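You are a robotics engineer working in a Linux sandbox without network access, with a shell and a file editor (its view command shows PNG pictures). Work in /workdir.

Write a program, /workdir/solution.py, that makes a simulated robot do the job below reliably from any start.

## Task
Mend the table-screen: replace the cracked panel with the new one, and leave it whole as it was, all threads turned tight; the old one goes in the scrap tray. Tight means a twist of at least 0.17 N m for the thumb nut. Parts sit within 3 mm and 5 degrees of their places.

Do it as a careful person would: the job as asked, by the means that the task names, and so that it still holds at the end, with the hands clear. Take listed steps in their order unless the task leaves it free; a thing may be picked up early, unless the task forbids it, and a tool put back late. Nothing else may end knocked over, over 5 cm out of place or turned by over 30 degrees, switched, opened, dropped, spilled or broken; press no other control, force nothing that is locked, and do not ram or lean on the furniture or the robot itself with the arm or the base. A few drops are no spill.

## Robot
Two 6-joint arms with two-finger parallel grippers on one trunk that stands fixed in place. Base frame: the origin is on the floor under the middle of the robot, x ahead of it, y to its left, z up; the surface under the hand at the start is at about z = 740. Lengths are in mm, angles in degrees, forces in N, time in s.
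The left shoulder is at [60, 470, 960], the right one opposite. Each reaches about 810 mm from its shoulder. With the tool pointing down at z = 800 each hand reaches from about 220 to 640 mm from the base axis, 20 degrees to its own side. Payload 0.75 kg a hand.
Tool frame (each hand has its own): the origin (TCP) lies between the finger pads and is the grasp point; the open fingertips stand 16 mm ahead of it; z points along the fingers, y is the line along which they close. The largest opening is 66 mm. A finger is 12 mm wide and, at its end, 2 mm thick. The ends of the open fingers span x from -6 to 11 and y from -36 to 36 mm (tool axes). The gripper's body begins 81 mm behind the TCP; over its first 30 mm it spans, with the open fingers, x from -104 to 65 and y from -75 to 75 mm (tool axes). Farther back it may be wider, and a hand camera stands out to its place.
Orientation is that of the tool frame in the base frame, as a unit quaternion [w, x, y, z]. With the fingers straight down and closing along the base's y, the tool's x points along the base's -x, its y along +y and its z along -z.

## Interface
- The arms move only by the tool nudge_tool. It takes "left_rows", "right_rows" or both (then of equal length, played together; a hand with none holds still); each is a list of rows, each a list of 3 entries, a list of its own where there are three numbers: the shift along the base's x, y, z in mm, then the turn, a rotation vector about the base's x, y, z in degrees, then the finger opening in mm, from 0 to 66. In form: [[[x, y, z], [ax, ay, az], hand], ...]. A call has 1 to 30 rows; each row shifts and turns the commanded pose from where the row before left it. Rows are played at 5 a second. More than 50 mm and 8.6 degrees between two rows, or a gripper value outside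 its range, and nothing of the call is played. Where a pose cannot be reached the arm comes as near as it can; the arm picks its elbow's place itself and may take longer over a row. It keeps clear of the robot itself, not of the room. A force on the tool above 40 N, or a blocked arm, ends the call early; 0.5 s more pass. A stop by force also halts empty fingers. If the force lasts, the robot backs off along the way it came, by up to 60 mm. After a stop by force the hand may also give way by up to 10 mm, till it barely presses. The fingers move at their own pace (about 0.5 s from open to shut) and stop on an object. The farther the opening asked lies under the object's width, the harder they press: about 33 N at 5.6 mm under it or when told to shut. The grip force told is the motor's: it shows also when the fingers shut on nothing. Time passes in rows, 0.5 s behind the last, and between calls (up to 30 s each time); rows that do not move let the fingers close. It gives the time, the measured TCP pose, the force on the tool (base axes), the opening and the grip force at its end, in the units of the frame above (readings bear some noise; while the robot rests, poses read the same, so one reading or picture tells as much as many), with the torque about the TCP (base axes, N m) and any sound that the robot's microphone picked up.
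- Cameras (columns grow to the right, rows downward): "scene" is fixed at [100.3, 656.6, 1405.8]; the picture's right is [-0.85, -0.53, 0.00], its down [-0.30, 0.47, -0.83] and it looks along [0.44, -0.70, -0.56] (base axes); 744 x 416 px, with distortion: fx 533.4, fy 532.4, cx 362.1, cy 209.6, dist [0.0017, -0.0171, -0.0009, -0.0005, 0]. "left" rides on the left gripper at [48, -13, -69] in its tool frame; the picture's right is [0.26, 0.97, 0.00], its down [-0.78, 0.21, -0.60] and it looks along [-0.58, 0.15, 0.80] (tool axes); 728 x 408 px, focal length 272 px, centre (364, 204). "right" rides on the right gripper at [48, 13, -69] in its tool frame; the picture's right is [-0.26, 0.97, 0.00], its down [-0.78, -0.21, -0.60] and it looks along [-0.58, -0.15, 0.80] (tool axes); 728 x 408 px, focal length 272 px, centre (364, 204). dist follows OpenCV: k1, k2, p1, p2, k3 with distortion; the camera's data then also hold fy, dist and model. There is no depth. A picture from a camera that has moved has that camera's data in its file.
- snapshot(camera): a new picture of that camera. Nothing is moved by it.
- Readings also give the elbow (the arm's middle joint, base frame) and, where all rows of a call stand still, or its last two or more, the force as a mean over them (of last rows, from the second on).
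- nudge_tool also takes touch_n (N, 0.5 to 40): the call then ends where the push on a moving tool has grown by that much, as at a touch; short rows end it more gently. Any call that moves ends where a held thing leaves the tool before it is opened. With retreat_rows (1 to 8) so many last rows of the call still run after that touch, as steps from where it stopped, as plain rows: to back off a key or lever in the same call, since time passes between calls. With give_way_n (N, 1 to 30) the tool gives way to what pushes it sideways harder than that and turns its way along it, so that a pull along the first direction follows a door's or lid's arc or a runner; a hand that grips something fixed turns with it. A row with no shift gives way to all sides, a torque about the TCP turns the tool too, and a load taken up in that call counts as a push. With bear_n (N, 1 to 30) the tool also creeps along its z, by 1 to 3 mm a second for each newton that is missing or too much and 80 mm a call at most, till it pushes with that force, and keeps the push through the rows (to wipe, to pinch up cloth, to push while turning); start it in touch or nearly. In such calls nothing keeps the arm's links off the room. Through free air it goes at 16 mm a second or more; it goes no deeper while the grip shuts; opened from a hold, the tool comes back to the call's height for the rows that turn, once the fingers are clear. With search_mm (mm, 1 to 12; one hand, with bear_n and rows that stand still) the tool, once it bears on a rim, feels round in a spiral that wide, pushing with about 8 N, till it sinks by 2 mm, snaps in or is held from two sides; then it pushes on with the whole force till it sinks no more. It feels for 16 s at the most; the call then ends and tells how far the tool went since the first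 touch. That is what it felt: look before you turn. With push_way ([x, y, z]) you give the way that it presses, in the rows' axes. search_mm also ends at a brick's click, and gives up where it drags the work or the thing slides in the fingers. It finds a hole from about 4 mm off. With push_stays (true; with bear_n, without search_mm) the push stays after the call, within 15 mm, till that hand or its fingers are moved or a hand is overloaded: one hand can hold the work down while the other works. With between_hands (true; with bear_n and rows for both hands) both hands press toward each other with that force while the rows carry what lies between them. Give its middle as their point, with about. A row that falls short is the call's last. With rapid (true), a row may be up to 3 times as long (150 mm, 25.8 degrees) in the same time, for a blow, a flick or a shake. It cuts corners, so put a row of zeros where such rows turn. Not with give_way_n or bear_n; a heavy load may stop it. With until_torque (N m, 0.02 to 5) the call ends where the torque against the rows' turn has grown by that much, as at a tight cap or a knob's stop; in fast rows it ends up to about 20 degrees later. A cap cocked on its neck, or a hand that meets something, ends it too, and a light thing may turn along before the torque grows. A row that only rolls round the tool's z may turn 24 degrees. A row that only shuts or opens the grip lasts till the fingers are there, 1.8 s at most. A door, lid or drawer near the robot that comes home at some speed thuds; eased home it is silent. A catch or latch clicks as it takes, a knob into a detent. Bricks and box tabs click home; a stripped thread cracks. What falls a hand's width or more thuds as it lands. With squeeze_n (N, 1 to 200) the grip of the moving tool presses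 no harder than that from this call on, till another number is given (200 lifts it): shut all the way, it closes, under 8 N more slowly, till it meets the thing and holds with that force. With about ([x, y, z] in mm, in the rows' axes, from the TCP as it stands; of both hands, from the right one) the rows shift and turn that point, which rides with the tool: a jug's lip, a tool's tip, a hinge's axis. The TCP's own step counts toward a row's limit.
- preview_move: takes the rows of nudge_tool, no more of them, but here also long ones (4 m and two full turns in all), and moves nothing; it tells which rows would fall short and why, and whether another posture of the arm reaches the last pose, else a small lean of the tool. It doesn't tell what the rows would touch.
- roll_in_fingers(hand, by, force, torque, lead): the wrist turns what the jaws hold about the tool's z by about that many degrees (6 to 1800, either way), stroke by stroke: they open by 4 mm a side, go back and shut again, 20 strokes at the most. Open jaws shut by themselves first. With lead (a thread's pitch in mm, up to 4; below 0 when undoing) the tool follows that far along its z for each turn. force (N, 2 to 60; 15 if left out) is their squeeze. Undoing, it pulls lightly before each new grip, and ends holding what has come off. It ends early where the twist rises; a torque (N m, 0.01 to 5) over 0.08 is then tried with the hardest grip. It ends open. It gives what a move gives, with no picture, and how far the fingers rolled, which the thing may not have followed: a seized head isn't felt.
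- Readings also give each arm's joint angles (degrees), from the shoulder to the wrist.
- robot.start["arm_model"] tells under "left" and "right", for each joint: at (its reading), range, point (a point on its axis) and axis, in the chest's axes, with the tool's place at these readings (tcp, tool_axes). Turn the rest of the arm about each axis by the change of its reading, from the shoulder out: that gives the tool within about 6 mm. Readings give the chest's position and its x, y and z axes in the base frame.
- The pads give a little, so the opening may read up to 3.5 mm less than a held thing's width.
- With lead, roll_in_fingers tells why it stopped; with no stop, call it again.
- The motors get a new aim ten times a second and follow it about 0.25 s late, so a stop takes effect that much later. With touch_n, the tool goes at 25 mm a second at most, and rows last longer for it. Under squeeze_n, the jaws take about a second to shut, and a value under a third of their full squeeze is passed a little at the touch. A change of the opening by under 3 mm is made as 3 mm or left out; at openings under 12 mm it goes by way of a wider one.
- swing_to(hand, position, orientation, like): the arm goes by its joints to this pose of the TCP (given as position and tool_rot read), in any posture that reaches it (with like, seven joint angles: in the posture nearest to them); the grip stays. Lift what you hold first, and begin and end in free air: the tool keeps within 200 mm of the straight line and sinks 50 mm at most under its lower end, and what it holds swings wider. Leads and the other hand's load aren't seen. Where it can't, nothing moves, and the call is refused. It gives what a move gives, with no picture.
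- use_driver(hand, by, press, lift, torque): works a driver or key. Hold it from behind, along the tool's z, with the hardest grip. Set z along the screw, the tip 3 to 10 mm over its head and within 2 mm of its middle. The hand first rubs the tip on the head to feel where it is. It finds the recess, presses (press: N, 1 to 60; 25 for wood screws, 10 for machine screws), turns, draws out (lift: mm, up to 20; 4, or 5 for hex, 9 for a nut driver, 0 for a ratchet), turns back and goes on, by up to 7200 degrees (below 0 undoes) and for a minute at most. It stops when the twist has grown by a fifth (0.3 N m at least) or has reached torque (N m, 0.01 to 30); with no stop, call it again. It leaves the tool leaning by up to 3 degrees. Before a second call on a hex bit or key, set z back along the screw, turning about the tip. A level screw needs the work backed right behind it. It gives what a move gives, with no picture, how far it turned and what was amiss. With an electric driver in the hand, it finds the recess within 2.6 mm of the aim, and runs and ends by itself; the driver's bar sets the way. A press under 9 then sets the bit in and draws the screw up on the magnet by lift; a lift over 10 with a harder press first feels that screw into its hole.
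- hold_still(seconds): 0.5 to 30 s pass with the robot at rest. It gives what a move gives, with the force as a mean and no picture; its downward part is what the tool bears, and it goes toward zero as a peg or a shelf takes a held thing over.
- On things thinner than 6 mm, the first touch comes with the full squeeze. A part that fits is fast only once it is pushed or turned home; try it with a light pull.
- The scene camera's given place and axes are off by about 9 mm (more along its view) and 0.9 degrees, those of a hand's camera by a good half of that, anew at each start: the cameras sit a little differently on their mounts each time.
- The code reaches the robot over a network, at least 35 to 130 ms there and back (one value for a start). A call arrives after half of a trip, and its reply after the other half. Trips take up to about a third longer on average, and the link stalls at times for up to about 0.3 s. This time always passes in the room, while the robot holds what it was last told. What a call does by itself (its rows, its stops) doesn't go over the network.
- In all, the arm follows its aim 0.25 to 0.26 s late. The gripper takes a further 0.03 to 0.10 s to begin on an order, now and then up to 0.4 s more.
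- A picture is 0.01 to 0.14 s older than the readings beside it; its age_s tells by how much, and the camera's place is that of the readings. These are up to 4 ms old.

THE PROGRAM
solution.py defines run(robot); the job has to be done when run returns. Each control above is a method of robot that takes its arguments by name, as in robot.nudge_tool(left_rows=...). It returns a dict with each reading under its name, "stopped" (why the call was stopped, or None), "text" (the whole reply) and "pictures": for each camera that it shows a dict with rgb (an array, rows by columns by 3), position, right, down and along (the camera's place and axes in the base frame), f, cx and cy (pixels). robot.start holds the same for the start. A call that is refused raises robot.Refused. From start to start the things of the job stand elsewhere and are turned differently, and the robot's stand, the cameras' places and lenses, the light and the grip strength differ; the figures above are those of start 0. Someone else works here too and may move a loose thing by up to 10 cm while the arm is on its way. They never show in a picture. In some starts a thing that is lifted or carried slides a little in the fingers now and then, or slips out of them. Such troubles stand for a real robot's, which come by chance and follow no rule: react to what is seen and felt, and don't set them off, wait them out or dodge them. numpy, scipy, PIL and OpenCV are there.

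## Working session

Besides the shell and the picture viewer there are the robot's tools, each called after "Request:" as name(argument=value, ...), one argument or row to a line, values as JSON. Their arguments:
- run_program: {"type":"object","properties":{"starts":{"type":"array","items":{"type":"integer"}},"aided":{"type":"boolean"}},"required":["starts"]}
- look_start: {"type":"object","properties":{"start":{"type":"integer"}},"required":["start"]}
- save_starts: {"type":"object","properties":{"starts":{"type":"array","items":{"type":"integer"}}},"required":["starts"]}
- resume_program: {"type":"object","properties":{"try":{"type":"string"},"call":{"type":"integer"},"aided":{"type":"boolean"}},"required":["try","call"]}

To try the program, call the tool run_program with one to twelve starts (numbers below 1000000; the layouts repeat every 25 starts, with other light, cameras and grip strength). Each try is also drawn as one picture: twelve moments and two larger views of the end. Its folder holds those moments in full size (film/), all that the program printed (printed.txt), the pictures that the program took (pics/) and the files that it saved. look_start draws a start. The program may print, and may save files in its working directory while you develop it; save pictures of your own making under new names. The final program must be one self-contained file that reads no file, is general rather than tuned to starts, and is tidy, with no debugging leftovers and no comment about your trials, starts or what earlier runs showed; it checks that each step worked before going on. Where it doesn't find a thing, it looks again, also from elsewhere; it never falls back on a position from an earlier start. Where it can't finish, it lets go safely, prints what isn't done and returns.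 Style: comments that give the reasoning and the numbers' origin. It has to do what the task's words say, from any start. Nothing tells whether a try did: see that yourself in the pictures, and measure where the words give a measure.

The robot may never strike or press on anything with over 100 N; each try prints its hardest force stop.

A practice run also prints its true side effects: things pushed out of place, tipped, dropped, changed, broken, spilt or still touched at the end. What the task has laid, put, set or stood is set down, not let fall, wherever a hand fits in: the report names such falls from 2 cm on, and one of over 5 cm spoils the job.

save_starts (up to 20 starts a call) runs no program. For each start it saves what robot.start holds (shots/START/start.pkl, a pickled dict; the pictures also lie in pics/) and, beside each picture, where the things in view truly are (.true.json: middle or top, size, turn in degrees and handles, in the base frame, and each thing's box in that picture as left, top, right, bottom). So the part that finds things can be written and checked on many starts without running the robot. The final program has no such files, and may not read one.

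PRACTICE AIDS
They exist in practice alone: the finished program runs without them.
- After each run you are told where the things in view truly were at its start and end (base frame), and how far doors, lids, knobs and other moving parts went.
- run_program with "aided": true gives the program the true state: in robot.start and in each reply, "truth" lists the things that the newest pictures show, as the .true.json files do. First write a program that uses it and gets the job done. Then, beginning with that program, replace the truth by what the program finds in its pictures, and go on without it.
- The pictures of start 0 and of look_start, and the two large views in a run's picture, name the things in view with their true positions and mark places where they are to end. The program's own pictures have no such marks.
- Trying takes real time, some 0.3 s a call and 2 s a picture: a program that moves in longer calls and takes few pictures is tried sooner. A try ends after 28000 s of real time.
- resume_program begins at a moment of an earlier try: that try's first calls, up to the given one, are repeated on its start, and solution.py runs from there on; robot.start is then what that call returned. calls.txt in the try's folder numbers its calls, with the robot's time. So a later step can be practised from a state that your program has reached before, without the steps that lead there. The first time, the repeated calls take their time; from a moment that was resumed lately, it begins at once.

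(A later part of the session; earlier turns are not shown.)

```bash
cd /workdir; sed -n 1,470p src/g_job.py
```

```text
# ---------------------------------------------------------------------------------------------
# The job
# ---------------------------------------------------------------------------------------------
FINGERTIP = np.array([3.5, 0, TIP])  # the middle of the shut fingers' ends
NUT_GRIP = pose((0, 0, TIP + 3.5), DOWN)  # fingertips just under the nut's twelve-sided head
NUT_WIDE, RAIL_WIDE, POST_WIDE, PANEL_WIDE = 25.0, 24.0, 21.5, 6.0
NUT_OPEN, RAIL_OPEN, PANEL_OPEN = 36, 44, 30
NUT_FREE = 158.0  # six turns of 1 mm over the rail the nut leaves the thread
LEAN = 40         # leaning so far over a nut, the gripper's body is still 8 mm clear of the table
STROKE = 168.0    # the last joint turns this far either way
# The twist read at a tight nut: the task's 0.17 N m, 0.04 for the wrist's own friction, 0.04 for the
# hand's weight on the nut, and a margin. The fingers only slip round the nut at about 0.55.
TIGHT = 0.32


def edge_grips(height, offsets, leans):
    """Grips across an upright plate with the fingertips at this height, the most upright first.

    The hand leans within the plate's plane, which gives it up to 100 mm more reach. Its camera
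    is kept on the upper side.
    """
    choices = sorted(product(offsets, leans, (1, -1)), key=lambda c: 1.5 * c[0] + c[1])
    return [pose((0, side * offset, height), turn([-side * lean, 0, 0]) @ turn(UP * 90 * side) @ DOWN)
            @ pose(-FINGERTIP) for offset, lean, side in choices]


def nut_grips(nut):
    """Grips on a nut as it lies, in groups by how far the fingers are off its axis.

    The last group takes a nut that lies on its rim by the faces, only to bring it into the open.
    """
    where, groups = nut.world(), {}
    axis = where[:3, 2]
    heading = np.degrees(np.arctan2(axis[1], axis[0]))
    yaws = range(0, 360, 30) if tilt_of(where) < 20 else heading + np.add.outer((0, 20, -20), range(0, 360, 90)).ravel()
    for yaw, lean in product(sorted(yaws, key=lambda yaw: abs(wrap(yaw))), range(-LEAN, LEAN + 1, 10)):
        # The fingertips go 4 mm past the middle of the head, but stay 3 mm over what it lies on.
        tool = pose(apply(where, HEAD), turn(UP * yaw) @ turn([0, lean, 0]) @ DOWN) @ pose(4 * UP - FINGERTIP)
        tool = shifted(tool, UP * max(0, nut.lowest() + 3 - apply(tool, [(-2, 0, TIP), (9, 0, TIP)])[:, 2].min()))
        across, off = abs(tool[:3, 1] @ axis), np.degrees(np.arccos(np.clip(-tool[:3, 2] @ axis, -1, 1)))
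        if off < 3 and axis[2] > 0.99:
            groups.setdefault(0, []).append(upright(0, 0, 0, yaw - yaw_of(where)) @ NUT_GRIP)
        elif across < 0.4 or across > 0.9:
            groups.setdefault(round(off / 10 + 3 * across + 20 * (across > 0.9)), []).append(inv(where) @ tool)
    return [groups[key] for key in sorted(groups)]


RAIL_GRIPS = edge_grips(3.5, (0,), (0, 10, 20, 30))
POST_GRIPS = edge_grips(95, (79,), (50, 60, 70))
PANEL_GRIPS = edge_grips(PANEL_HIGH - 25, (0, 15, 30), (0, 10, 20, 30))
PANEL_OUT = POST_TOP - BASE_TOP  # the panel is out of its grooves when it has risen so far
RAIL_OUT = STUD_TOP - POST_TOP   # and the rail off the studs
HALF_TURN = upright(0, 0, 0, 180)


class Job(Worker):
    def __init__(self, robot):
        self.stand = Thing("screen", stand_shape(), yaws=range(-81, 90, 9))
        self.rail = Thing("rail", rail_shape())
        self.nuts = [Thing(f"{side} thumb nut", nut_shape(), yaws=[0]) for side in ("left", "right")]
        self.old = Thing("cracked panel", panel_shape())
        self.new = Thing("new panel", panel_shape(), pose(UP * HOLDER_FLOOR), range(0, 180, 6))
        self.holder = Thing("holder", holder_shape())
        self.tray = Thing("scrap tray", tray_shape())
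        self.leaflet = Thing("leaflet", leaflet_shape())
        super().__init__(robot, [self.stand, self.rail, *self.nuts, self.old, self.new,
                                 self.holder, self.tray, self.leaflet])
        self.seats = {self.rail: pose(UP * POST_TOP), self.old: pose(UP * BASE_TOP), self.new: pose(UP * BASE_TOP),
                      self.nuts[0]: pose((0, STUD_Y, RAIL_TOP)), self.nuts[1]: pose((0, -STUD_Y, RAIL_TOP))}
        for thing in (self.rail, self.old, *self.nuts):
            self.scene.put(thing, self.stand, self.seats[thing], [0.1, 0.1, 0.1, 0.3, 0.3, 0.15])
        self.scene.put(self.holder, self.new, np.eye(4), [0.01] * 6)
        for nut in self.nuts:
            nut.shelves = [self.stand, self.holder]
        self.screen_home, self.tight, self.put_off = None, set(), set()
        self.surveyed = self.shaken = self.scrapped = False

    # -- survey --

    def calibrate(self):
        """Find each camera's true mount from its own fingers, seen wide and half open, and its colours."""
        robot = self.scene.robot
        for arm in self.arms:
            shots = [arm.first_shot]
            arm.swing(arm.posture(self.home(arm)))
            for opening in (24, 50):
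                arm.grip(opening)
                shots.append((robot.snapshot(camera=arm.name)["pictures"][arm.name]["rgb"], arm.width, arm.world()))
            arm.grip(66)
            arm.camera.calibrate([(rgb, opening) for rgb, opening, _ in shots])
            arm.camera.learn_table([(rgb, tool) for rgb, _, tool in shots])

    def survey(self):
        scene, stand = self.scene, self.stand
        first = self.search(stand)
        scene.put(self.leaflet, None, stand.world(), [0.01] * 6)
        # Each arm sees the screen from two sides, which tells how far its joints' readings are off.
        # These pictures also show the bare table before the screen, and where to seek the rest.
        hints = {self.tray: (0, None), self.new: (0, None)}
        for arm in (first, self.other(first)):
            for aim, heading, pitch in (((-90, 0, 40), -80 * arm.side, 50), (stand.middle, 0, 70)):
                self.make_way(arm)
                if self.face(arm, apply(stand.world(), aim), heading, pitch, 360) and scene.look(arm, stand):
                    scene.note_table(arm, scene.shot)
                    for thing, (best, _) in hints.items():
                        where, area, shown = scene.guess(arm, scene.shot, thing, table_grid((420, 0), (220, 650), 16))
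                        if area * shown > best:
                            hints[thing] = area * shown, where
        self.screen_home = stand.world()
        scene.put(self.leaflet, None, self.screen_home, [0.01] * 6)
        for thing, (_, where) in hints.items():
            thing.pose = where
            self.search(thing)
        # Wherever the screen stands, there is table.
        scene.bare[stand.shape[0].gap(apply(inv(stand.world()), scene.cells + UP * 10)) < 25] = 1
        self.surveyed = True

    def search(self, thing):
        """Where someone else has moved the screen, that is its place from now on."""
        before = thing.pose
        arm = super().search(thing)
        if thing is self.stand and self.surveyed:
            self.screen_home = thing.world() @ inv(before) @ self.screen_home
        return arm

    # -- reach --

    def strain(self):
        """How far the arms have to stretch at most, for the nuts and the panels' ways out and in."""
        top = self.stand.world() @ pose(UP * (POST_TOP + 14))
        arms = [self.by_nearness(thing.world()[:3, 3])[0] for thing in (self.tray, self.holder)]
        return max([min(arm.stretch(top @ grip) for grip in PANEL_GRIPS) for arm in arms]
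                   + [self.nut_arm(nut).stretch(self.over_stud(nut)) for nut in self.nuts])

    def parking_plan(self):
        """Places for the parts that are still to come off or are in a hand, or None.

        Where room is scarce, the long rail has to have the first pick.
        """
        hands = {}
        for thing in (*self.nuts, self.rail):
            if thing.parent in self.arms:
                hands[thing] = thing.parent, inv(thing.pose)
            elif thing.parent is self.old.parent is self.stand:
                hands[thing] = self.rail_hand() if thing is self.rail else (self.nut_arm(thing), NUT_GRIP)
        for order in (list(hands), list(hands)[::-1]):
            plan, taken = {}, []
            for thing in order:
                arm, grip = hands[thing]
                where = plan[thing] = self.parking(arm, thing, grip, taken)
                if where is None:
                    break
                taken += [(prism, where) for prism in thing.shape]
                taken += [(prism, where @ grip) for prism in gripper_shape(RAIL_OPEN) if prism.middle[2] > 0]
            else:
                return plan
        return None

    def choose(self, thing, grips, places, opening, arms=None, but=(), spare=0):
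        """The first arm that can have a thing at all these poses with room for the hand, and its best grip."""
        obstacles = self.scene.solids([other for other in self.scene.things
                                       if not any(map(other.rides_on, (thing, *but, *self.arms)))])
        obstacles.append((PLATFORM, np.eye(4)))
        for arm in arms or self.by_nearness(places[0][:3, 3]):
            # A grip is the worse, the less it has of 25 mm of reach to spare and of 18 mm round the
            # gripper's body, which no camera watches. Of equal ones the first is taken.
            costs = [max(REACH - 25, *(arm.stretch(place @ grip) for place in places)) for grip in grips]
            best, least = None, np.inf
            for k in np.argsort(costs, kind="stable"):
                tools = [place @ grips[k] for place in places]
                passed = tools + [tools[0] @ pose(-UP * 45)]
                if (costs[k] < least and all(arm.stretch(tool) < REACH - spare for tool in tools)
                        and all(arm.posture(tool) is not None for tool in tools)
                        and all(room(tool, hand(opening), obstacles, spare) > 2 for tool in passed)):
                    gap = clearance([(prism, tool) for prism in GRIPPER_BODY for tool in passed], obstacles, 18)
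                    if costs[k] + 2.5 * (18 - gap) < least:
                        best, least = grips[k], costs[k] + 2.5 * (18 - gap)
            if best is not None:
                return arm, best
        raise Trouble(f"no grip on the {thing.name} is within reach")

    def place_for_screen(self, stretch, suits=lambda: True):
        """The nearest place to which the screen can slide, where an arm's stretch is in reach and it suits.

        It is to have 8 mm to spare in reach, at the table's edge and beside other things, or else 3.
        """
        stand, here, gaps = self.stand, self.stand.world(), self.bare_gap()
        others = self.scene.solids([thing for thing in self.scene.things
                                    if not thing.rides_on(stand) and thing is not self.leaflet])
        places = [shifted(self.leaflet.world(), (x, y, 0)) for x in range(-170, 21, 10) for y in range(-100, 101, 5)]
        places.sort(key=lambda where: norm((where - here)[:3, 3]))
        now = clearance([(stand.shape[2], here)], others)

        def free(where, spare):
            way = (where - here)[:3, 3]
            return self.on_bare(gaps, apply(where, [(-30, 0, 0)]))[0] > spare and all(
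                clearance([(stand.shape[2], shifted(where, -part * way))], others, spare)
                > min(spare - 2, now - 2 if part else spare) for part in (0, 0.25, 0.5, 0.75))

        try:
            for spare, where in product((8, 3), [here] + places):
                stand.pose = where
                if stretch() < REACH - spare and (where is here or free(where, spare)) and suits():
                    return where
        finally:
            stand.pose = here
        raise Trouble("there is no place where the arms reach all of the screen")

    def slide_screen(self, where, arms):
        """Take the screen by a post and slide it to this place. The hand keeps hold of it."""
        stand = self.stand
        for arm in arms:
            with suppress(Trouble):
                own_side = [grip for grip in POST_GRIPS if grip[1, 3] * arm.side > 0]
                _, grip = self.choose(stand, own_side, [stand.world(), where], RAIL_OPEN, [arm])
                break
        else:
            raise Trouble("no post of the screen is within reach")
        self.locate(arm, stand)
        self.reach_round(arm, stand, grip, RAIL_OPEN, (50,))
        self.clasp(arm, stand, POST_WIDE)
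        self.take(arm, stand, grip)
        beyond = np.zeros(3)
        for _ in range(4):
            # Only the place and the turn about the vertical are changed, so the base stays flat.
            here = stand.world()
            slide = upright(*where[:2, 3], 0, yaw_of(where)) @ inv(upright(*here[:2, 3], 0, yaw_of(here)))
            way = (where - here)[:3, 3] * [1, 1, 0]
            if norm(way) < 5 and abs(yaw_of(slide)) < 5:
                break
            # The screen's drag holds the soft arm back, so it is aimed beyond, by what was missed so far.
            beyond += way * min(0.7, (8 if beyond.any() else 4) / max(norm(way), 1))
            arm.line(shifted(slide @ arm.world(), beyond), 30, learn=False)
            self.scene.loosen(stand, on_table(1, 2))
            self.see(arm, stand)
            log('slid', short(stand.world()), 'to', short(where))
        arm.relax()
        return arm

    def move_screen(self, where):
        self.leave(self.slide_screen(where, self.by_nearness(self.tray.world()[:3, 3])))

    def draw_near(self):
        """Bring the screen to where the arms reach all of it, and have room to park its parts."""
        self.move_screen(self.place_for_screen(self.strain, lambda: self.parking_plan() is not None))

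    def make_room(self, thing, hold):
        """Slide the screen away from a thing that could be taken so (arm, grip, opening) but for it."""
        if hold is None:
            raise Trouble(f"no grip on the {thing.name} is within reach")
        _, grip, opening = hold
        hands = [(prism, thing.world() @ grip @ pose(-UP * back))
                 for prism in gripper_shape(opening) for back in (0, 45)]
        self.move_screen(self.place_for_screen(
            self.strain, lambda: clearance(hands, self.scene.solids(self.scene.group(self.stand)), 15) >= 15))

    def leave(self, arm):
        """Let go of a thing that stands on the table, back off and see that it stands there."""
        thing = self.held(arm)
        where = thing.world()
        arm.relax()
        arm.grip(RAIL_OPEN)
        self.scene.put(thing, None, upright(*where[:2, 3], TABLE, yaw_of(where)), on_table(3, 2))
        self.back_off(arm, 50)
        if not thing.fallen:
            self.see(arm, thing)

    @staticmethod
    def lie_for(thing, grip):
        """How a thing is to be set down: upright, or a fallen nut as nearly so as the hand can lean."""
        if not thing.fallen:
            return np.eye(4)
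        turns = {lean: turn([0, lean, 0]) @ DOWN @ grip[:3, :3].T for lean in range(-LEAN, LEAN + 1, 2)}
        return resting(thing.shape, turns[max(turns, key=lambda lean: turns[lean][2, 2] - abs(lean) / 1e4)])

    def regrips(self, arm, nut, where):
        """If a nut that this hand sets down so can be taken on from there: by the best grips, or the next."""
        if arm is self.nut_arm(nut) and not nut.fallen:
            return True
        lying, rights_itself = Thing(nut.name, nut.shape), where[2, 2] > np.cos(35 * RAD)
        lying.pose = upright(*where[:2, 3], TABLE, 0) if rights_itself else where
        grips = sum(nut_grips(lying)[:1 if rights_itself else 2], [])
        arms = [self.nut_arm(nut)] if rights_itself else self.arms
        with suppress(Trouble):
            return self.choose(nut, grips, [lying.pose], NUT_OPEN, arms, spare=8)
        return False

    def parking(self, arm, thing, grip, taken):
        """The best pose on bare table at which this hand can set a thing down, or None."""
        scene, gaps, lie = self.scene, self.bare_gap(), self.lie_for(thing, grip)
        # Beyond the tray the table may end, and a wooden floor looks just like it.
        x, y = scene.cells[..., 0], scene.cells[..., 1]
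        places = scene.cells[(gaps > 15) & (x < self.leaflet.world()[0, 3] + 30)
                             & (y > self.tray.world()[1, 3]) & (y < self.holder.world()[1, 3] + 170)]
        others = [other for other in scene.things if other is not thing and other.parent not in self.arms]
        obstacles = scene.solids(others) + taken + [(PLATFORM, np.eye(4))]
        fingertips = apply(grip, [(3, 25, TIP), (3, -25, TIP)])
        outline = np.concatenate([prism.points[::12] for prism in thing.shape] + [fingertips])
        palm = np.array(list(product(np.linspace(-104, 65, 6), np.linspace(-75, 75, 6), [-81])))
        options = []
        for yaw in (0, 90, 180, -90) if thing is self.rail else range(0, 360, 45):
            # All places are first judged at once, by a few points of the thing and the hand.
            turned = upright(0, 0, 0, yaw) @ lie
            wrist = apply(turned @ grip, (0, 0, -arm.hand_length)) + UP * 60
            edge = self.on_bare(gaps, places[:, None] + apply(turned, outline)).min(1)
            fit = np.flatnonzero((edge > 6) & (norm(places + wrist - arm.shoulder, axis=1) < REACH - 10))
            points = places[fit, None] + apply(turned, np.r_[outline, apply(grip, palm)])
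            free = np.min([prism.gap(apply(inv(frame), points)).min(1) for prism, frame in obstacles], 0)
            # A good place is near, has room, isn't hidden behind the screen nor right at the shoulder.
            cost = (norm(places[fit] - thing.world()[:3, 3], axis=1)
                    + 8 * np.maximum(20 - edge[fit], 0) + 8 * np.maximum(25 - free, 0)
                    + 300 * (places[fit, 0] > self.stand.world()[0, 3])
                    + 2 * np.maximum(300 - norm((places[fit] - arm.shoulder)[:, :2], axis=1), 0))
            options += [(cost[k], *places[fit[k]], yaw) for k in np.flatnonzero(free > 10)]
        for _, *place in sorted(options):
            where = upright(*place) @ lie
            solids = [(prism, where) for prism in thing.shape]
            solids += [(prism, where @ grip) for prism in gripper_shape(RAIL_OPEN)]
            if (clearance(solids, obstacles, 10) >= 10 and arm.smooth([shifted(where @ grip, UP * 45), where @ grip])
                    and (thing is self.rail or self.regrips(arm, thing, where))):
                return where
        return None

    def park(self, arm):
        thing = self.held(arm)
        if thing in self.nuts and not thing.fallen:
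            thing.pose = pose(thing.pose[:3, 3], inv(NUT_GRIP)[:3, :3])  # a round thing has no turn of its own
        plan = self.parking_plan()
        if plan is None:
            raise Trouble(f"there is no bare place for the {thing.name}")
        where = plan[thing]
        log('park at', short(where))
        self.travel(arm, shifted(self.bring(arm, where), UP * 45))
        arm.line(shifted(self.bring(arm, where), UP * (12 if thing in self.nuts else 20)), 60)
        touched = arm.touch_down(self.bring(arm, where), 10)
        log('touch at', short(thing.world()))
        # It may have slid in the fingers, by as much as they overlap it, and so touch that much sooner.
        if not touched or thing.lowest() > TABLE + (10 if thing in self.nuts else 22):
            self.scene.bare[norm(self.scene.cells - where[:3, 3], axis=2) < 60] = 0
            self.rise(arm, 55)
            raise Trouble(f"there is no bare table under the {thing.name}")
        thing.fallen = where[2, 2] < np.cos(15 * RAD)
        self.leave(arm)

    # -- nuts --

    def nut_pose(self, arm, nut):
        """The grip on a nut with the hand turned as it is."""
        return upright(*nut.world()[:3, 3], yaw_of(arm.world() @ pose(axes=DOWN))) @ NUT_GRIP

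    def nut_height(self, nut):
        return (inv(self.stand.world()) @ nut.world())[2, 3]

    def over_stud(self, nut):
        """The hand's pose with the nut 12 mm over the tip of its stud."""
        return self.stand.world() @ shifted(self.seats[nut], UP * 25) @ NUT_GRIP

    def nut_arm(self, nut):
        return min(self.arms, key=lambda arm: arm.stretch(self.over_stud(nut)))

    def wind_back(self, arm, nut, way):
        """Open, turn the hand back for a stroke this way round, and centre it on the nut anew."""
        arm.grip(NUT_OPEN)
        arm.roll(-way * STROKE)
        # Each stroke drags the light screen along by about 1 mm and half a degree.
        self.scene.loosen(self.stand, on_table(2, 2))
        self.scene.loosen(nut, [0, 0, 0, 0.1, 0.1, 1])
        self.see(arm, nut)
        arm.settle(self.nut_pose(arm, nut), 0.9)

    def break_loose(self, arm, nut):
        """The first stroke. It takes about as much twist as spins the light screen on the table.

        So the hand bears down on the nut, and a look after 16 degrees tells which of them turns.
        """
        self.clasp(arm, nut, NUT_WIDE)
        start, grip, yaw = arm.aim[5], arm.world(), yaw_of(self.stand.world())
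        for press in (4, 7, 10):
            arm.line(shifted(grip, -UP * press), 20, learn=False, ease=False)
            arm.roll(start - arm.spin * 16)
            self.scene.loosen(self.stand, on_table(1, 5), nut.world())
            self.see(arm, nut)
            log('loosen', press, short(self.stand.world()), arm.twist)
            if abs(wrap(yaw_of(self.stand.world()) - yaw)) < 4:
                arm.roll(-arm.spin * STROKE)
                arm.relax()
                return
        raise Trouble(f"the screen turns along with the {nut.name}")

    def unscrew(self, nut):
        arm = self.nut_arm(nut)
        way = -arm.spin
        self.locate(arm, nut)
        self.reach_round(arm, nut, NUT_GRIP, NUT_OPEN, (30,))
        for count in range(14):
            self.wind_back(arm, nut, way)
            free = self.nut_height(nut) > NUT_FREE - 1 and count >= 6
            log('stroke', count, '%.2f' % self.nut_height(nut), short(self.stand.pose))
            if count == 0:
                self.break_loose(arm, nut)
            else:
                self.clasp(arm, nut, NUT_WIDE, 12)
                arm.roll(way * STROKE)
            if free:
                break
        else:
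            raise Trouble(f"the {nut.name} doesn't come off")
        self.clasp(arm, nut, NUT_WIDE)
        self.scene.put(nut, arm, inv(NUT_GRIP), [1.5, 1.5, 0.01, 1, 1, 1.5])
        self.rise(arm, 19, 30)
        self.see(arm, nut, self.stand)
        return arm

    # -- rail and panels --

    def rail_hand(self):
        where = self.stand.world() @ self.seats[self.rail]
        return self.choose(self.rail, RAIL_GRIPS, [where, shifted(where, UP * 55)], RAIL_OPEN, but=self.nuts)

    def lift_rail(self):
        rail = self.rail
        arm, grip = self.rail_hand()
        self.locate(arm, rail)
        self.reach_round(arm, rail, grip, RAIL_OPEN, (50,))
        self.clasp(arm, rail, RAIL_WIDE)
        self.take(arm, rail, grip)
        self.rise(arm, 45, 30)
        self.see(arm, rail, self.stand)
        return arm

    def pull_old(self):
        old = self.old
        where = old.world()
        arms = self.by_nearness(self.tray.world()[:3, 3])[:1]
        arm, grip = self.choose(old, PANEL_GRIPS, [where, shifted(where, UP * (PANEL_OUT + 12))], PANEL_OPEN, arms)
        self.locate(arm, self.tray)
        self.locate(arm, old)
        self.reach_round(arm, old, grip, PANEL_OPEN, (50,))
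        self.clasp(arm, old, PANEL_WIDE)
        self.take(arm, old, grip)
        self.rise(arm, PANEL_OUT + 12, 40)
        return arm

    def laying(self, arm, low, slope, flip, yaw):
        """The tool's poses for laying the held panel in the tray with the fingers at this slope.

        The panel's far edge is set on the tray's floor. Then the fingers open, its near edge
        lies on the lower one, and that takes it down and slips out so low over the floor.
        """
        side = self.tray.world() @ upright(0, 0, 0, yaw)
        foot, outward = side @ pose((-71, 0, TRAY_FLOOR + 3)), side[:3, 0]
        tool = self.bring(arm, foot @ pose(axes=turn([0, 90 - slope, 0])) @ flip)
        tips = apply(inv(foot) @ tool, FINGERTIP + np.outer([1, -1], [0, RAIL_OPEN / 2, 0]))
        x, _, z = tips[tips[:, 2].argmin()]
        down = (np.sqrt((PANEL_HIGH - 8) ** 2 - low ** 2) - x) * outward + (low - z) * UP
        # On the way the hand gives up its lean within the panel's plane, so that it gets lower.
        lean = np.degrees(np.arctan(tool[2, 0] / tool[2, 2]))
        steps = [(0, 0, 0), (0.5, 0, 0), (1, 0, 0), (1, 20, 0), (1, 22, 20), (1, 26, 60)]
        return [shifted(tool, down * part + outward * out + UP * up) @ pose(FINGERTIP, turn([0, lean * part, 0]))
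                @ pose(-FINGERTIP) for part, out, up in steps]

    def lay_in_tray(self, arm, sure=False):
        tray, panel = self.tray, self.held(arm)
        obstacles = self.obstacles(arm, tray) + [(prism, tray.world()) for prism in tray.shape[1:]]
        for manner in product(range(18, 50, 6), range(35, 71, 5), (np.eye(4), HALF_TURN), (90, -90)):
            way = self.laying(arm, *manner)
            hover = shifted(way[0], UP * 50)
            if all(room(tool, hand(RAIL_OPEN), obstacles) > 6 for tool in way) and arm.smooth([hover] + way):
                path = self.route(arm, hover)
                if path is not None:
```

```bash
cd /workdir; sed -n 470,910p src/g_job.py
```

```text
                if path is not None:
                    break
        else:
            raise Trouble("the hand has no room over the scrap tray")
        log('laying', manner[:2], manner[3], [round(room(tool, hand(44), obstacles)) for tool in way])
        arm.follow(path)
        self.scene.unsettle(tray, 2, 1)
        if not self.scene.look(arm, tray) and not sure:
            # Either the tray has been moved, or the panel hides too much of it.
            self.retire(arm)
            self.locate(self.other(arm), tray)
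            self.make_way(arm)
            return self.lay_in_tray(arm, True)
        way = self.laying(arm, *manner)
        arm.line(shifted(way[0], UP * 15), 40, learn=False)
        arm.touch_down(way[0], 2)
        log('foot', short(inv(tray.world()) @ panel.world()))
        self.scene.put(panel, tray, inv(tray.world()) @ self.lying(panel.world()), [8, 0.3, 0.3, 0.5, 8, 8])
        arm.grip(RAIL_OPEN)
        for tool in (way[2], way[3], way[5]):
            arm.line(tool, 40, learn=False)
        self.locate(arm, tray)
        # The panel's face covers 0.55 of the tray's floor.
        floor = table_grid((0, 0), (100, 75), 5) - UP * (TABLE - 10)
        floor = apply(inv(arm.world() @ arm.camera.mount) @ tray.world(), floor)
        self.scrapped = sample(self.scene.shot.paint[CREAM], arm.camera.pixel(floor)).mean() > 0.3
        log('lies', sample(self.scene.shot.paint[CREAM], arm.camera.pixel(floor)).mean())

    @staticmethod
    def lying(leaning):
        """The pose of a leaning panel when it has sunk flat about its lower edge."""
        flat = leaning[:3, 2] * [1, 1, 0]
        flat /= norm(flat)
        face = UP * np.sign(leaning[2, 0])
        return pose((*leaning[:2, 3], TABLE + TRAY_FLOOR + 3), np.c_[face, np.cross(flat, face), flat])

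    def hold_for_seat(self, thing, but=()):
        """Arm, grip and opening with which the new panel or the rail can be taken and set in, or None."""
        grips, wide, entry = ((RAIL_GRIPS, RAIL_OPEN, RAIL_OUT) if thing is self.rail
                              else (PANEL_GRIPS, PANEL_OPEN, PANEL_OUT))
        where, seat = thing.world(), self.stand.world() @ self.seats[thing]
        options = []
        for flip, opening in product((np.eye(4), HALF_TURN), (wide, wide - 8)):
            places = [where, shifted(where, UP * 60), seat @ flip, shifted(seat, UP * (entry + 14)) @ flip]
            with suppress(Trouble):
                arm, grip = self.choose(thing, grips, places, opening, but=but)
                roll = arm.posture(where @ grip)[5] - arm.posture(seat @ flip @ grip)[5]
                cost = arm.stretch(where @ grip) + 3 * tilt_of(grip) + abs(roll) / 10
                options.append(((-opening, cost), (arm, grip, opening)))
        return min(options, key=lambda option: option[0])[1] if options else None

    def fetch(self, thing):
        """Pick up the new panel or the rail."""
        self.locate(self.by_nearness(thing.world()[:3, 3])[0], thing)
        hold = self.hold_for_seat(thing)
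        if hold is None:
            return self.make_room(thing, self.hold_for_seat(thing, [self.stand]))
        arm, grip, opening = hold
        self.reach_round(arm, thing, grip, opening, (60,))
        self.clasp(arm, thing, RAIL_WIDE if thing is self.rail else PANEL_WIDE)
        if self.holder.parent is thing:
            self.scene.hand_over(self.holder, None, on_table(3, 2))
        self.take(arm, thing, grip)
        self.rise(arm, 45, 30)
        return arm

    def seat_for(self, arm, thing):
        """The thing's seat, turned whichever way round the hand reaches better."""
        seats = [self.seats[thing] @ flip for flip in (np.eye(4), HALF_TURN)]
        return min(seats, key=lambda seat: arm.stretch(self.bring(arm, self.stand.world() @ seat)))

    def watch(self, arm, thing, seat):
        """Have the other hand's camera look on from two sides while this one sets a thing in."""
        helper, stand = self.other(arm), self.stand
        keep_out = [(prism, self.bring(arm, stand.world() @ shifted(seat, UP * height)))
                    for prism in gripper_shape(RAIL_OPEN) for height in (0, 60)]
        target = apply(stand.world(), (0, 25 * helper.side, POST_TOP - 10))
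        helper.grip(66)
        self.scene.unsettle(stand, 2, 1)
        self.scene.unsettle(thing, 6, 5)
        if self.face(helper, target, yaw_of(stand.world()) + 15 * arm.side, 30, 250, keep_out):
            self.scene.look(helper, thing, stand)
        if not self.face(helper, target, yaw_of(stand.world()) + 60 * arm.side, 30, 250, keep_out):
            raise Trouble(f"the {helper.name} arm finds no place to look from")
        self.see(helper, thing, stand)

    def miss(self, thing, seat):
        """How far a thing is from its seat, in the screen's axes."""
        return between(seat, inv(self.stand.world()) @ thing.world())

    def set_in(self, arm):
        """Lower the held rail onto its studs, or the held panel into its grooves."""
        thing, stand, helper = self.held(arm), self.stand, self.other(arm)
        seat = self.seat_for(arm, thing)
        # The round tips of the studs guide the rail. The panel has only 1 mm of play either way, so it
        # is tilted: its near corner goes in first, well inside, and is slid out to the groove's back.
        entry, tilt, inside, outside = (RAIL_OUT, 0, 0, 0) if thing is self.rail else (PANEL_OUT, 4, -4, 2.5)
        corners = np.array([[0, side * PANEL_HALF, seat[2, 3]] for side in (helper.side, arm.side)])

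        def over(height, tilt=0, out=0, across=0, swing=0):
            """The tool's pose for the near corner at this height, and the far one raised or swung."""
            axes = turn([arm.side * tilt, 0, swing / (2 * PANEL_HALF * RAD)])
            corner = pose(corners[0] + [across, helper.side * out, height], axes)
            return self.bring(arm, stand.world() @ corner @ pose(-corners[0]) @ seat)

        def heights(shift):
            """Look how high both corners are, after the screen may have been pushed so far."""
            self.scene.loosen(thing, [1, 1, 0.5, 0.3, 0.5, 0.5])
            self.scene.unsettle(stand, shift, shift / 2)
            self.see(helper, thing, stand)
            out = apply(inv(stand.world()) @ thing.world() @ inv(seat), corners)[:, 2] - seat[2, 3]
            log('seen', self.miss(thing, seat), out)
            return out

        def stretch():
            return max(arm.stretch(over(entry + 14)), arm.stretch(over(entry + 5, tilt, inside)))

        # It is first held before the screen, as it may hang lower in the fingers than it was taken.
        self.make_way(arm)
        if not self.over_seat(thing):
            if stretch() > REACH:
                self.retire(arm)
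                self.leave(self.slide_screen(self.place_for_screen(stretch), [helper]))
            self.travel(arm, over(entry + 14, across=-35))
        self.watch(arm, thing, seat)
        if not self.over_seat(thing):
            if stretch() > REACH + 3:
                raise Trouble(f"the {thing.name} has slid, and its seat is out of reach")
            arm.line(over(entry + 12, across=self.miss(thing, seat)[3]), 40)
            arm.line(over(entry + 12), 40)
        if heights(0.3).max() > entry - 4:
            # The camera tells the way across to about 1 mm; tries after the second go round that.
            for across in (0, 0, 1.3, -1.3, 2.3, -2.3):
                arm.settle(over(entry + 5, tilt, inside, across), 0.8, 2)
                heights(0.3)
                arm.settle(over(entry + 5, tilt, inside, across), 0.6, 4)
                arm.line(over(entry - 6, tilt, inside, across), 12, learn=False)
                if heights(0.7)[0] < entry - 3:
                    break
            else:
                raise Trouble(f"the {thing.name} doesn't go in")
            for swing in (0, 0, 1.5, -1.5, 2.7, -2.7):
                arm.line(over(entry - 6, tilt, outside, 0, swing), 10, learn=False)
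                arm.line(over(entry - 10, 0, 0.8 * outside, 0, swing), 6, learn=False)
                if heights(1).max() < entry - 5:
                    break
            else:
                arm.line(over(entry + 10), 20)
                raise Trouble(f"the {thing.name} goes in at one end only")
        for height in (entry / 2, -2, -8, -16):
            arm.line(over(min(height, self.miss(thing, seat)[5])), 30, learn=False)
            left = heights(2).max()
            if left < 2:
                break
        arm.relax()
        if left > 15:
            raise Trouble(f"the {thing.name} sticks half way in")
        arm.grip(RAIL_OPEN)
        self.scene.put(thing, stand, shifted(seat, UP * left / 2), [0.5 + left / 4, 0.3, 0.3, 0.4, 0.6, 2 + left / 2])
        self.rise(arm, 50)
        self.see(helper, stand)
        log('free', self.miss(thing, seat))

    # -- nuts, going on --

    def nut_hold(self, nut, but=()):
        """The best arm, grip and opening for picking a nut up, or None."""
        arms = [self.nut_arm(nut), self.other(self.nut_arm(nut))]
        places = [nut.world(), shifted(nut.world(), UP * 60)]
        for grips, opening in product(nut_grips(nut), (RAIL_OPEN, NUT_OPEN)):
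            with suppress(Trouble):
                return *self.choose(nut, grips, places, opening, arms, but), opening
        return None

    def fetch_nut(self, nut):
        """Pick a nut up, straight from above if it stands upright and in the open.

        Else it is taken with the hand leaning one way and parked with it leaning the other way,
        which turns it by up to 80 degrees each time.
        """
        self.locate(self.nut_arm(nut), nut, 220)
        if nut.fallen:
            self.study(nut)
        hold = self.nut_hold(nut)
        if hold is None:
            # A nut that has fallen beside the new panel is in the open once that has left its holder.
            if self.seated(self.new) and self.seated(self.rail):
                self.make_room(nut, self.nut_hold(nut, [self.stand]))
            self.put_off.add(nut)
            return
        self.put_off.discard(nut)
        arm, grip, opening = hold
        log('grip', arm.name, opening, short(nut.world() @ grip), 'off', np.degrees(np.arccos(-grip[2, 2])))
        self.reach_round(arm, nut, grip, opening, (45, 20))
        self.clasp(arm, nut, (NUT_HIGH, NUT_WIDE) if nut.fallen else NUT_WIDE)
        # The pads turn it square to themselves: they lie on its rim, or else on its faces.
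        axis = grip[2, :3] * ([0, 1, 0] if arm.width < 19 and abs(grip[2, 1]) > 0.1 else [1, 0, 1])
        head = apply(inv(arm.world()) @ nut.world(), HEAD) * [1, 0, 1]
        axes = DOWN @ Rotation.align_vectors([DOWN @ axis], [UP])[0].as_matrix()
        self.scene.put(nut, arm, pose(head, axes) @ pose(-HEAD), [1, 1, 1, 1, 1, 1])
        nut.fallen = grip[2, 2] > -0.999
        self.rise(arm, 40)

    def start_nut(self, arm):
        """Slip the held nut over the tip of its stud, and give it a first turn under light pressure."""
        nut, stand = self.held(arm), self.stand

        def over(height):
            place = apply(stand.world() @ self.seats[nut], UP * (height - RAIL_TOP))
            return self.bring(arm, upright(*place, yaw_of(nut.world())))

        self.make_way(arm)
        self.travel(arm, self.over_stud(nut))
        self.scene.unsettle(stand, 2, 1)
        self.scene.unsettle(nut, 2.5, 3)
        self.see(arm, nut, stand)
        arm.roll(-arm.spin * STROKE)
        self.see(arm, nut, stand)
        for _ in range(6):
            arm.settle(over(STUD_TOP + 4), 0.8, 2)
            self.see(arm, nut, stand)
            log('hover', self.miss(nut, self.seats[nut]))
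            arm.settle(over(STUD_TOP + 4), 0.5, 4)
            log('settled', self.miss(nut, self.seats[nut]))
            arm.line(over(NUT_FREE - 5), 12, learn=False, ease=False)
            log('lowered', self.miss(nut, self.seats[nut]))
            self.scene.loosen(stand, on_table(0.7, 0.5))
            self.scene.loosen(nut, [1, 1, 0, 0.3, 0.3, 1])
            self.see(arm, nut, stand)
            log('seen', self.miss(nut, self.seats[nut]))
            if self.nut_height(nut) < STUD_TOP - 3:
                break
        else:
            raise Trouble(f"the {nut.name} doesn't go onto its stud")
        self.scene.put(nut, stand, shifted(self.seats[nut], UP * (NUT_FREE - RAIL_TOP)), [0.1, 0.1, 0.1, 0.3, 0.3, 2])
        arm.roll(arm.spin * STROKE)
        arm.relax()
        self.run_down(arm, nut, NUT_FREE - 2.5)
        self.back_off(arm, 25)

    def run_down(self, arm, nut, height):
        """Spin a nut down to this height with a light grip. The hand ends open and wound back."""
        for count in range(12):
            self.wind_back(arm, nut, arm.spin)
            log('stroke', count, '%.2f' % self.nut_height(nut), short(self.stand.world()))
            if self.nut_height(nut) < height:
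                return
            # If three strokes haven't brought it down, it is pressed into its thread once more.
            if count % 3 == 2 and self.nut_height(nut) > NUT_FREE - 1.2:
                self.clasp(arm, nut, NUT_WIDE)
                arm.line(shifted(arm.world(), -UP * 5), 20, learn=False, ease=False)
                arm.roll(arm.spin * STROKE)
                arm.relax()
            else:
                self.clasp(arm, nut, NUT_WIDE, 12)
                arm.roll(arm.spin * STROKE)
        raise Trouble(f"the {nut.name} doesn't take its thread")

    def tighten(self, nut):
        """Screw a nut down with the hand of its own side, while the other hand holds the screen.

        Left to itself, the light screen spins round on the table at 0.13 N m.
        """
        arm = self.arms[self.nuts.index(nut)]
        helper = self.other(arm)
        self.slide_screen(self.place_for_screen(lambda: arm.stretch(self.over_stud(nut))), [helper])
        self.reach_round(arm, nut, NUT_GRIP, NUT_OPEN, (22,))
        self.run_down(arm, nut, RAIL_TOP + 1.7)
        for _ in range(5):
            if self.turn_home(arm, nut):
                break
            self.wind_back(arm, nut, arm.spin)
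        else:
            raise Trouble(f"the {nut.name} doesn't get tight")
        arm.relax()
        arm.grip(NUT_OPEN)
        self.see(arm, nut)
        log('tight at', self.nut_height(nut))
        if self.nut_height(nut) > RAIL_TOP + 2:
            raise Trouble(f"the {nut.name} is tight before it is down")
        self.tight.add(nut)
        self.back_off(arm, 22)
        self.leave(helper)

    def turn_home(self, arm, nut):
        """One stroke, step by step, with a look at the twist after each. True if the nut got tight.

        Once the nut bears on the rail, the twist grows by up to 0.02 N m a degree.
        """
        self.clasp(arm, nut, NUT_WIDE)
        last, step = 0.0, 3.0
        while arm.spin * arm.aim[5] + step < STROKE:
            arm.roll(arm.aim[5] + arm.spin * step)
            twist = abs(arm.twist)
            if twist > 0.1: log('twist %.3f q7 %.1f w %.1f' % (arm.twist, arm.q[5], arm.width), truth('thumb nut'))
            if min(twist, last) > TIGHT - 0.03 and twist + last > 2 * TIGHT:
                return True
            last, step = twist, np.clip((TIGHT - twist) / 0.022, 1.5, 2 * step)
        return False

    # -- the order of the work --

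    def seated(self, thing):
        return thing.parent is self.stand and thing.placed() and abs(self.miss(thing, self.seats[thing])[5]) < 3

    def over_seat(self, thing):
        return norm(self.miss(thing, self.seats[thing])[3:5]) < 10

    def at_home(self):
        """The screen has to end within 50 mm and 30 degrees of its place; this keeps well inside."""
        away = between(self.screen_home, self.stand.world())
        return norm(away[3:]) < 20 and norm(away[:3]) < 10

    def next_step(self):
        """What is due now, judged by where the parts are: a method and its arguments, or None."""
        stand, rail, old, new = self.stand, self.rail, self.old, self.new
        if self.shaken:
            return self.recover,
        if any(arm.camera.table is None for arm in self.arms):
            return self.calibrate,
        if not self.surveyed:
            return self.survey,
        for arm in self.arms:
            thing = self.held(arm)
            if thing is old:
                return self.lay_in_tray, arm
            if thing is new or (thing is rail and new.parent is stand):
                return self.set_in, arm
            if (thing in self.nuts and new.parent is rail.parent is stand and not thing.fallen
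                    and arm.stretch(self.over_stud(thing)) < REACH + 3):
                return self.start_nut, arm
            if thing is not None:
                return self.park, arm
        for nut in self.nuts:
            if nut.fallen and nut not in self.put_off:
                return self.fetch_nut, nut
        whole = all(thing.parent is stand for thing in (new, rail, *self.nuts))
        if not whole and self.strain() > REACH - 1:
            return self.draw_near,
        if old.parent is stand:
            for nut in self.nuts:
                if nut.parent is stand:
                    return (self.draw_near,) if self.parking_plan() is None else (self.unscrew, nut)
            return (self.lift_rail,) if rail.parent is stand else (self.pull_old,)
        for thing in (new, rail):
            if not self.seated(thing):
                return self.fetch, thing
        for nut in self.nuts:
            if nut.parent is not stand:
                return self.fetch_nut, nut
        # The nut that is nearer to its own arm comes first: the screen may have to slide for the other.
        for arm, nut in sorted(zip(self.arms, self.nuts), key=lambda pair: pair[0].stretch(self.over_stud(pair[1]))):
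            if nut not in self.tight:
                return self.tighten, nut
        return None if self.at_home() else (self.move_screen, self.screen_home)

    def recover(self):
        """After a trouble: stop pushing, open the empty hands, and see how things stand now."""
        scene, stand, slipped = self.scene, self.stand, None
        self.shaken = False
        for arm in self.arms:
            thing = self.held(arm)
            arm.relax()
            if thing is stand:
                with suppress(Trouble):
                    self.leave(arm)
            elif thing is not None and arm.width < 1.5:
                slipped, over_seat = thing, self.over_seat(thing)
                below = upright(*thing.world()[:2, 3], TABLE, yaw_of(thing.world())) @ thing.rest
                scene.put(thing, None, None if thing is self.old else below, on_table(30, 30))
                thing.fallen = thing in self.nuts
            if self.held(arm) is None:
                arm.grip(RAIL_OPEN)
        if not self.surveyed:
            return
        arm = next(arm for arm in self.by_nearness(stand.world()[:3, 3]) if self.held(arm) is None)
        scene.unsettle(stand, 5, 5)
        self.locate(arm, stand)
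        if slipped is not None and over_seat:
            # It may have slid back down its studs or grooves.
            elsewhere = slipped.pose
            scene.put(slipped, stand, self.seats[slipped], [0.3, 0.3, 0.3, 0.4, 0.4, 4])
            if scene.look(arm, stand) and scene.shares[slipped] > SURE:
                slipped.fallen = False
                return
            scene.put(slipped, None, elsewhere, on_table(30, 30))
        if slipped is self.rail:
            self.search(slipped)

    # -- the end --

    def let_go(self, arm):
        """Put away what the hand still holds, or at least lower it onto whatever is under it."""
        thing = self.held(arm)
        if thing not in (None, self.stand) and not self.over_seat(thing):
            with suppress(Trouble):
                (self.lay_in_tray if thing in (self.old, self.new) else self.park)(arm)
        if self.held(arm) is not None:
            with suppress(Trouble):
                arm.touch_down(shifted(arm.world(), UP * (TABLE - thing.lowest())), 5)
            arm.grip(RAIL_OPEN)
            self.scene.hand_over(thing, None, on_table(3, 3))
            self.back_off(arm, 50)

    def undone(self):
        checks = {"the cracked panel isn't in the scrap tray": self.old.parent is self.tray and self.scrapped,
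                  "the new panel isn't in the screen": self.seated(self.new),
                  "the rail isn't on the screen": self.seated(self.rail),
                  "the screen isn't at its place": not self.surveyed or self.at_home()}
        checks.update({f"the {nut.name} isn't tightened": nut in self.tight for nut in self.nuts})
        return [text for text, done in checks.items() if not done]


def run(robot):
    job = Job(robot)
    # The job has some 22 steps. Each trouble costs two more, and each regrasp of a fallen nut too.
    troubles = 0
    for _ in range(70):
        try:
            step = job.next_step()
            if step is None:
                break
            begin_step(job, step)  # DEV
            step[0](*step[1:])
        except Exception as trouble:  # whatever it was, the job goes on or ends with the hands clear
            print(f"Trouble: {trouble}")
            note_trouble(job, trouble)  # DEV
            job.shaken, troubles = True, troubles + 1
            if troubles == 12:
                break
    for finish, arm in product((job.let_go, job.retire), job.arms):
        with suppress(Exception):
            finish(arm)
    print("Not done: " + "; ".join(job.undone()) if job.undone() else "The screen is mended.")
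```

```bash
cd /workdir; cat dev/ed.py dev/lib.py dev/e7.py dev/build.sh dev/final.sh; cat dev/e8.py | head -60; ls runs | tail -20
```

```text
def sub(p,old,new,cnt=1):
    s=open(p).read(); assert s.count(old)>=1,(p,old[:60]); assert cnt==0 or s.count(old)==cnt,(p,old[:60],s.count(old)); open(p,'w').write(s.replace(old,new))
def span(p,a,b,new):
    s=open(p).read(); i=s.index(a); j=s.index(b,i) if b else len(s); open(p,'w').write(s[:i]+new+s[j:])
B,C,A,S,W,J=['/workdir/src/%s.py'%n for n in('b_shapes','c_camera','d_arm','e_scene','f_work','g_job')]
import sys,glob,pickle,types
exec(''.join(open(f).read() for f in sorted(glob.glob('/workdir/src/*.py')))+open('/workdir/dev/harness.py').read(),globals())
class Fake:
    def __init__(s,n): s.start=pickle.load(open(f'/workdir/shots/{n}/start.pkl','rb')); s.Refused=Exception
def loadfit(path):
    class U(pickle.Unpickler):
        def find_class(s,m,n): return globals()[n] if n in globals() and not m.startswith(('numpy','scipy','builtins')) else super().find_class(m,n)
    sc,ai,ti,png=U(open(path,'rb')).load(); arm=sc.arms[ai]; DEV['rec']=sc.robot
    if not hasattr(arm.camera,'table'): arm.camera.table=ref_of(int(path.split('start')[1].split('/')[0]),arm.name)
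    [setattr(t,'shape',holder_shape()) for t in sc.things if t.name=='holder']
    return sc,arm,Shot(arm.camera,cv2.imdecode(png,1),arm.width),[sc.things[k] for k in ti]

@lru_cache
def ref_of(n,name): return Arm(Fake(n),name).camera.table
def loadjob(path):
    register(); return restore(None,path)
import json,os
@lru_cache
def table_of(d,name):
    n=int(d.split('start')[1]); ks=(0,3,5) if name=='left' else (0,10,12)
    if not os.path.exists(f'{d}/pics/{ks[2]:03d}_{name}.png') or not os.path.exists(f'{d}/pics/{ks[1]:03d}_{name}.png'): d=pickle.load(open('/tmp/best.pkl','rb'))[n]
    shots=[]
    for k in ks:
        j=json.load(open(f'{d}/pics/{k:03d}_{name}.json')); rgb=cv2.imread(f'{d}/pics/{k:03d}_{name}.png')[...,::-1]
        shots.append((rgb,pose(j['position'],Rotation.from_matrix(np.c_[j['right'],j['down'],j['along']]).as_matrix())))
    cam=Camera(dict(j,rgb=rgb),shots[-1][1]); cam.learn_table(shots); return cam.table
def loadfit2(path):
    sc,arm,shot,things=loadfit(path); arm.camera.table=table_of(os.path.dirname(os.path.abspath(path)),arm.name)
    return sc,arm,Shot(arm.camera,np.uint8(shot.rgb),arm.width),things
def report(job):
    log('EST',*[f"{AB.get(t.name,t.name)}{short(t.world())}" for t in job.scene.things if t.placed() and t.parent is None and t.name not in('leaflet','holder')])
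STOP=open('/workdir/dev/stop.txt').read().split()
DROPS=eval(open('/workdir/dev/drops.txt').read() or '{}')
class Stop(BaseException): pass
def begin_step(job,step):
    DEV['steps']=DEV.get('steps',0)+1; DEV['job']=job
    if step[0].__name__ in STOP and DEV['steps']>1: raise Stop
    checkpoint(job,f"{DEV['rec'].n}"); log('STEP',step[0].__name__,*[getattr(a,'name','') for a in step[1:]])
def note_trouble(job,e):
    import traceback
    if not isinstance(e,Trouble): log(traceback.format_exc())
    log('TROUBLE',e); DEV['troubles']=DEV.get('troubles',0)+1; job.shaken=True; checkpoint(job,f"{DEV['rec'].n}t")
    if DEV['troubles']>(6 if DROPS else 4) and not os.path.exists('/workdir/dev/nolimit'): raise Stop
_travel=Worker.travel
def travel_dropping(self,arm,goal):
    thing=self.held(arm)
    if thing is not None:
        count=self.__dict__.setdefault('carries',{}); key=AB.get(thing.name,thing.name)+('+' if self.new.parent is self.stand else '-'); count[key]=count.get(key,0)+1
        if key in DROPS and count[key]==1:
            path=self.route(arm,goal) or self.route(arm,goal,8)
            part=DROPS[key] if DROPS[key] is not None else np.random.default_rng().uniform(*((0.1,0.5) if '+' in key else (0.3,0.9)))
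            arm.follow(path[:max(1,int(part*len(path)))]); log('TEST DROP',key,part,short(thing.world()))
            w=arm.width; arm.grip(min(66,w+12)); arm.grip(0); raise Trouble('test drop')
    _travel(self,arm,goal)
Worker.travel=travel_dropping
def exp(robot):
    global Job
    if robot.start.get('time',0)>0:
        job=restore(robot,open('/workdir/dev/resume.txt').read().strip())
        real=Job
        def once(r):
            global Job
            Job=real; return job
        Job=once
    else:
        DEV['rec']=Rec(robot)
        if 'by_new' in DROPS:
            c=truth('new panel'); key=DROPS['by_new'].get(tuple(int(v) for v in c[0][0][:2])) if c else None
            DROPS.clear(); DROPS.update({k:None for k in (key or '').split()}); log('DROPS',DROPS)
    try: real_run(DEV['rec'])
    except Stop: print('stopped')
    report(DEV['job'])
#!/bin/bash
# dev build: library + harness + experiment
cd /workdir; cat src/*.py dev/harness.py $1 > solution.py; python3 -m py_compile solution.py
#!/bin/bash
# the tidy build: the sources without their development lines
cd /workdir; cat src/*.py | grep -v '^ *log(\|# DEV$\|: log(' > ${1:-solution.py}; python3 -m py_compile ${1:-solution.py}
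grep -n 'DEV\|[^.]log(\|truth\|short(' ${1:-solution.py}; awk 'length>120{print "long",FNR}' ${1:-solution.py}; wc -l ${1:-solution.py}
import re
def exp(robot):
    DEV['rec']=Rec(robot); robot=DEV['rec']
    job=Job(robot); out=[]
    for arm in job.arms: arm.swing(arm.posture(job.home(arm)))
    for arm in job.arms[::-1]:
      arm.swing(arm.posture(pose((330,100*arm.side,980),DOWN)))
      def prev(tools,o):
        rows=[]; cur=arm.command
        for t in tools:
            s=between(cur,t); rows.append([s[3:].round(1).tolist(),s[:3].round(2).tolist(),o]); cur=t
        return robot.preview_move(**{arm.name+'_rows':rows})
      cases=[(70,z,yaw,0,0,44) for z in(759,780,800,820,850,880) for yaw in(0,45,90,135,180,-90)] if arm.side<0 else []
      cases+=[(y,759,yaw,0,0,44) for y in(-30,70,200,300,400) for yaw in(0,90,-90)]
      cases+=[(70,759,yaw,t,0,44) for t in(-15,8,15,25) for yaw in(0,90,-90)]
      cases+=[(70,759,yaw,0,l,44) for l in(15,30) for yaw in(90,-90)]+[(70,759,90,0,0,o) for o in(10,66)]
      for y,z,yaw,t,l,o in cases:
        base=pose(axes=turn([l*arm.side,0,0])@turn([0,t,0])@turn(UP*yaw)@DOWN); xs=list(range(300,135,-6))
        r=prev([shifted(base,(300,y*arm.side,900))]+[shifted(base,(x,y*arm.side,z)) for x in xs],o)
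        m=re.search(r'row (\d+): (.*?); short by ([\d.]+) mm',r['text'])
        lim=xs[int(m[1])-2]+float(m[3]) if m else None
        log(arm.name,y,z,yaw,t,l,o,lim,m[2][:40] if m else ''); out.append((arm.side,y*arm.side,z,base,o,lim,m[2] if m else ''))
      arm.swing(arm.posture(job.home(arm)))
    pickle.dump(out,open('lim.pkl','wb'))
045_start110
045_start111
045_start112
045_start115
045_start120
045_start122
050_start300
050_start301
050_start302
050_start303
050_start305
050_start306
050_start308
050_start311
050_start313
050_start314
050_start317
050_start320
051_start5
052_start5
```

```bash
cd /workdir; cat runs/050_start317/printed.txt; cat runs/050_start305/printed.txt; cat runs/050_start302/printed.txt;  cat runs/050_start311/printed.txt; wc -l runs/050_start317/calls.txt; grep -n "stopp\|left the\|slip" runs/050_start317/calls.txt | head; tail -5 runs/050_start317/calls.txt
```

```text
Trouble: the left arm was stopped in row 9 (left hand): the held thing left the tool; the commanded pose is now the measured one
Trouble: the rail is nowhere to be seen
Trouble: no grip on the rail is within reach
Trouble: no grip on the rail is within reach
Trouble: no grip on the rail is within reach
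Trouble: the rail is nowhere to be seen
Trouble: no grip on the rail is within reach
Trouble: no grip on the rail is within reach
Trouble: the rail is nowhere to be seen
Trouble: no grip on the rail is within reach
Trouble: the rail is nowhere to be seen
Trouble: the rail is nowhere to be seen
Not done: the rail isn't on the screen; the screen isn't at its place; the left thumb nut isn't tightened; the right thumb nut isn't tightened
Trouble: the rail isn't seen where it should be
Trouble: the fingers shut to 10.9 mm on the rail
Trouble: the right arm fell short
Trouble: the right arm fell short
Trouble: the right arm fell short
Trouble: the fingers shut to 10.9 mm on the rail
Trouble: the fingers shut to 10.9 mm on the rail
Trouble: no grip on the rail is within reach
Trouble: no grip on the rail is within reach
Trouble: no grip on the rail is within reach
Trouble: no grip on the rail is within reach
Trouble: no grip on the rail is within reach
Not done: the rail isn't on the screen; the left thumb nut isn't tightened; the right thumb nut isn't tightened
Trouble: the screen isn't seen where it should be
The screen is mended.
Trouble: the screen isn't seen where it should be
The screen is mended.
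634 runs/050_start317/calls.txt
630 1610.2 s nudge_tool
631 1610.3 s snapshot
632 1616.2 s nudge_tool
633 1616.3 s snapshot
634 1621.5 s nudge_tool
```

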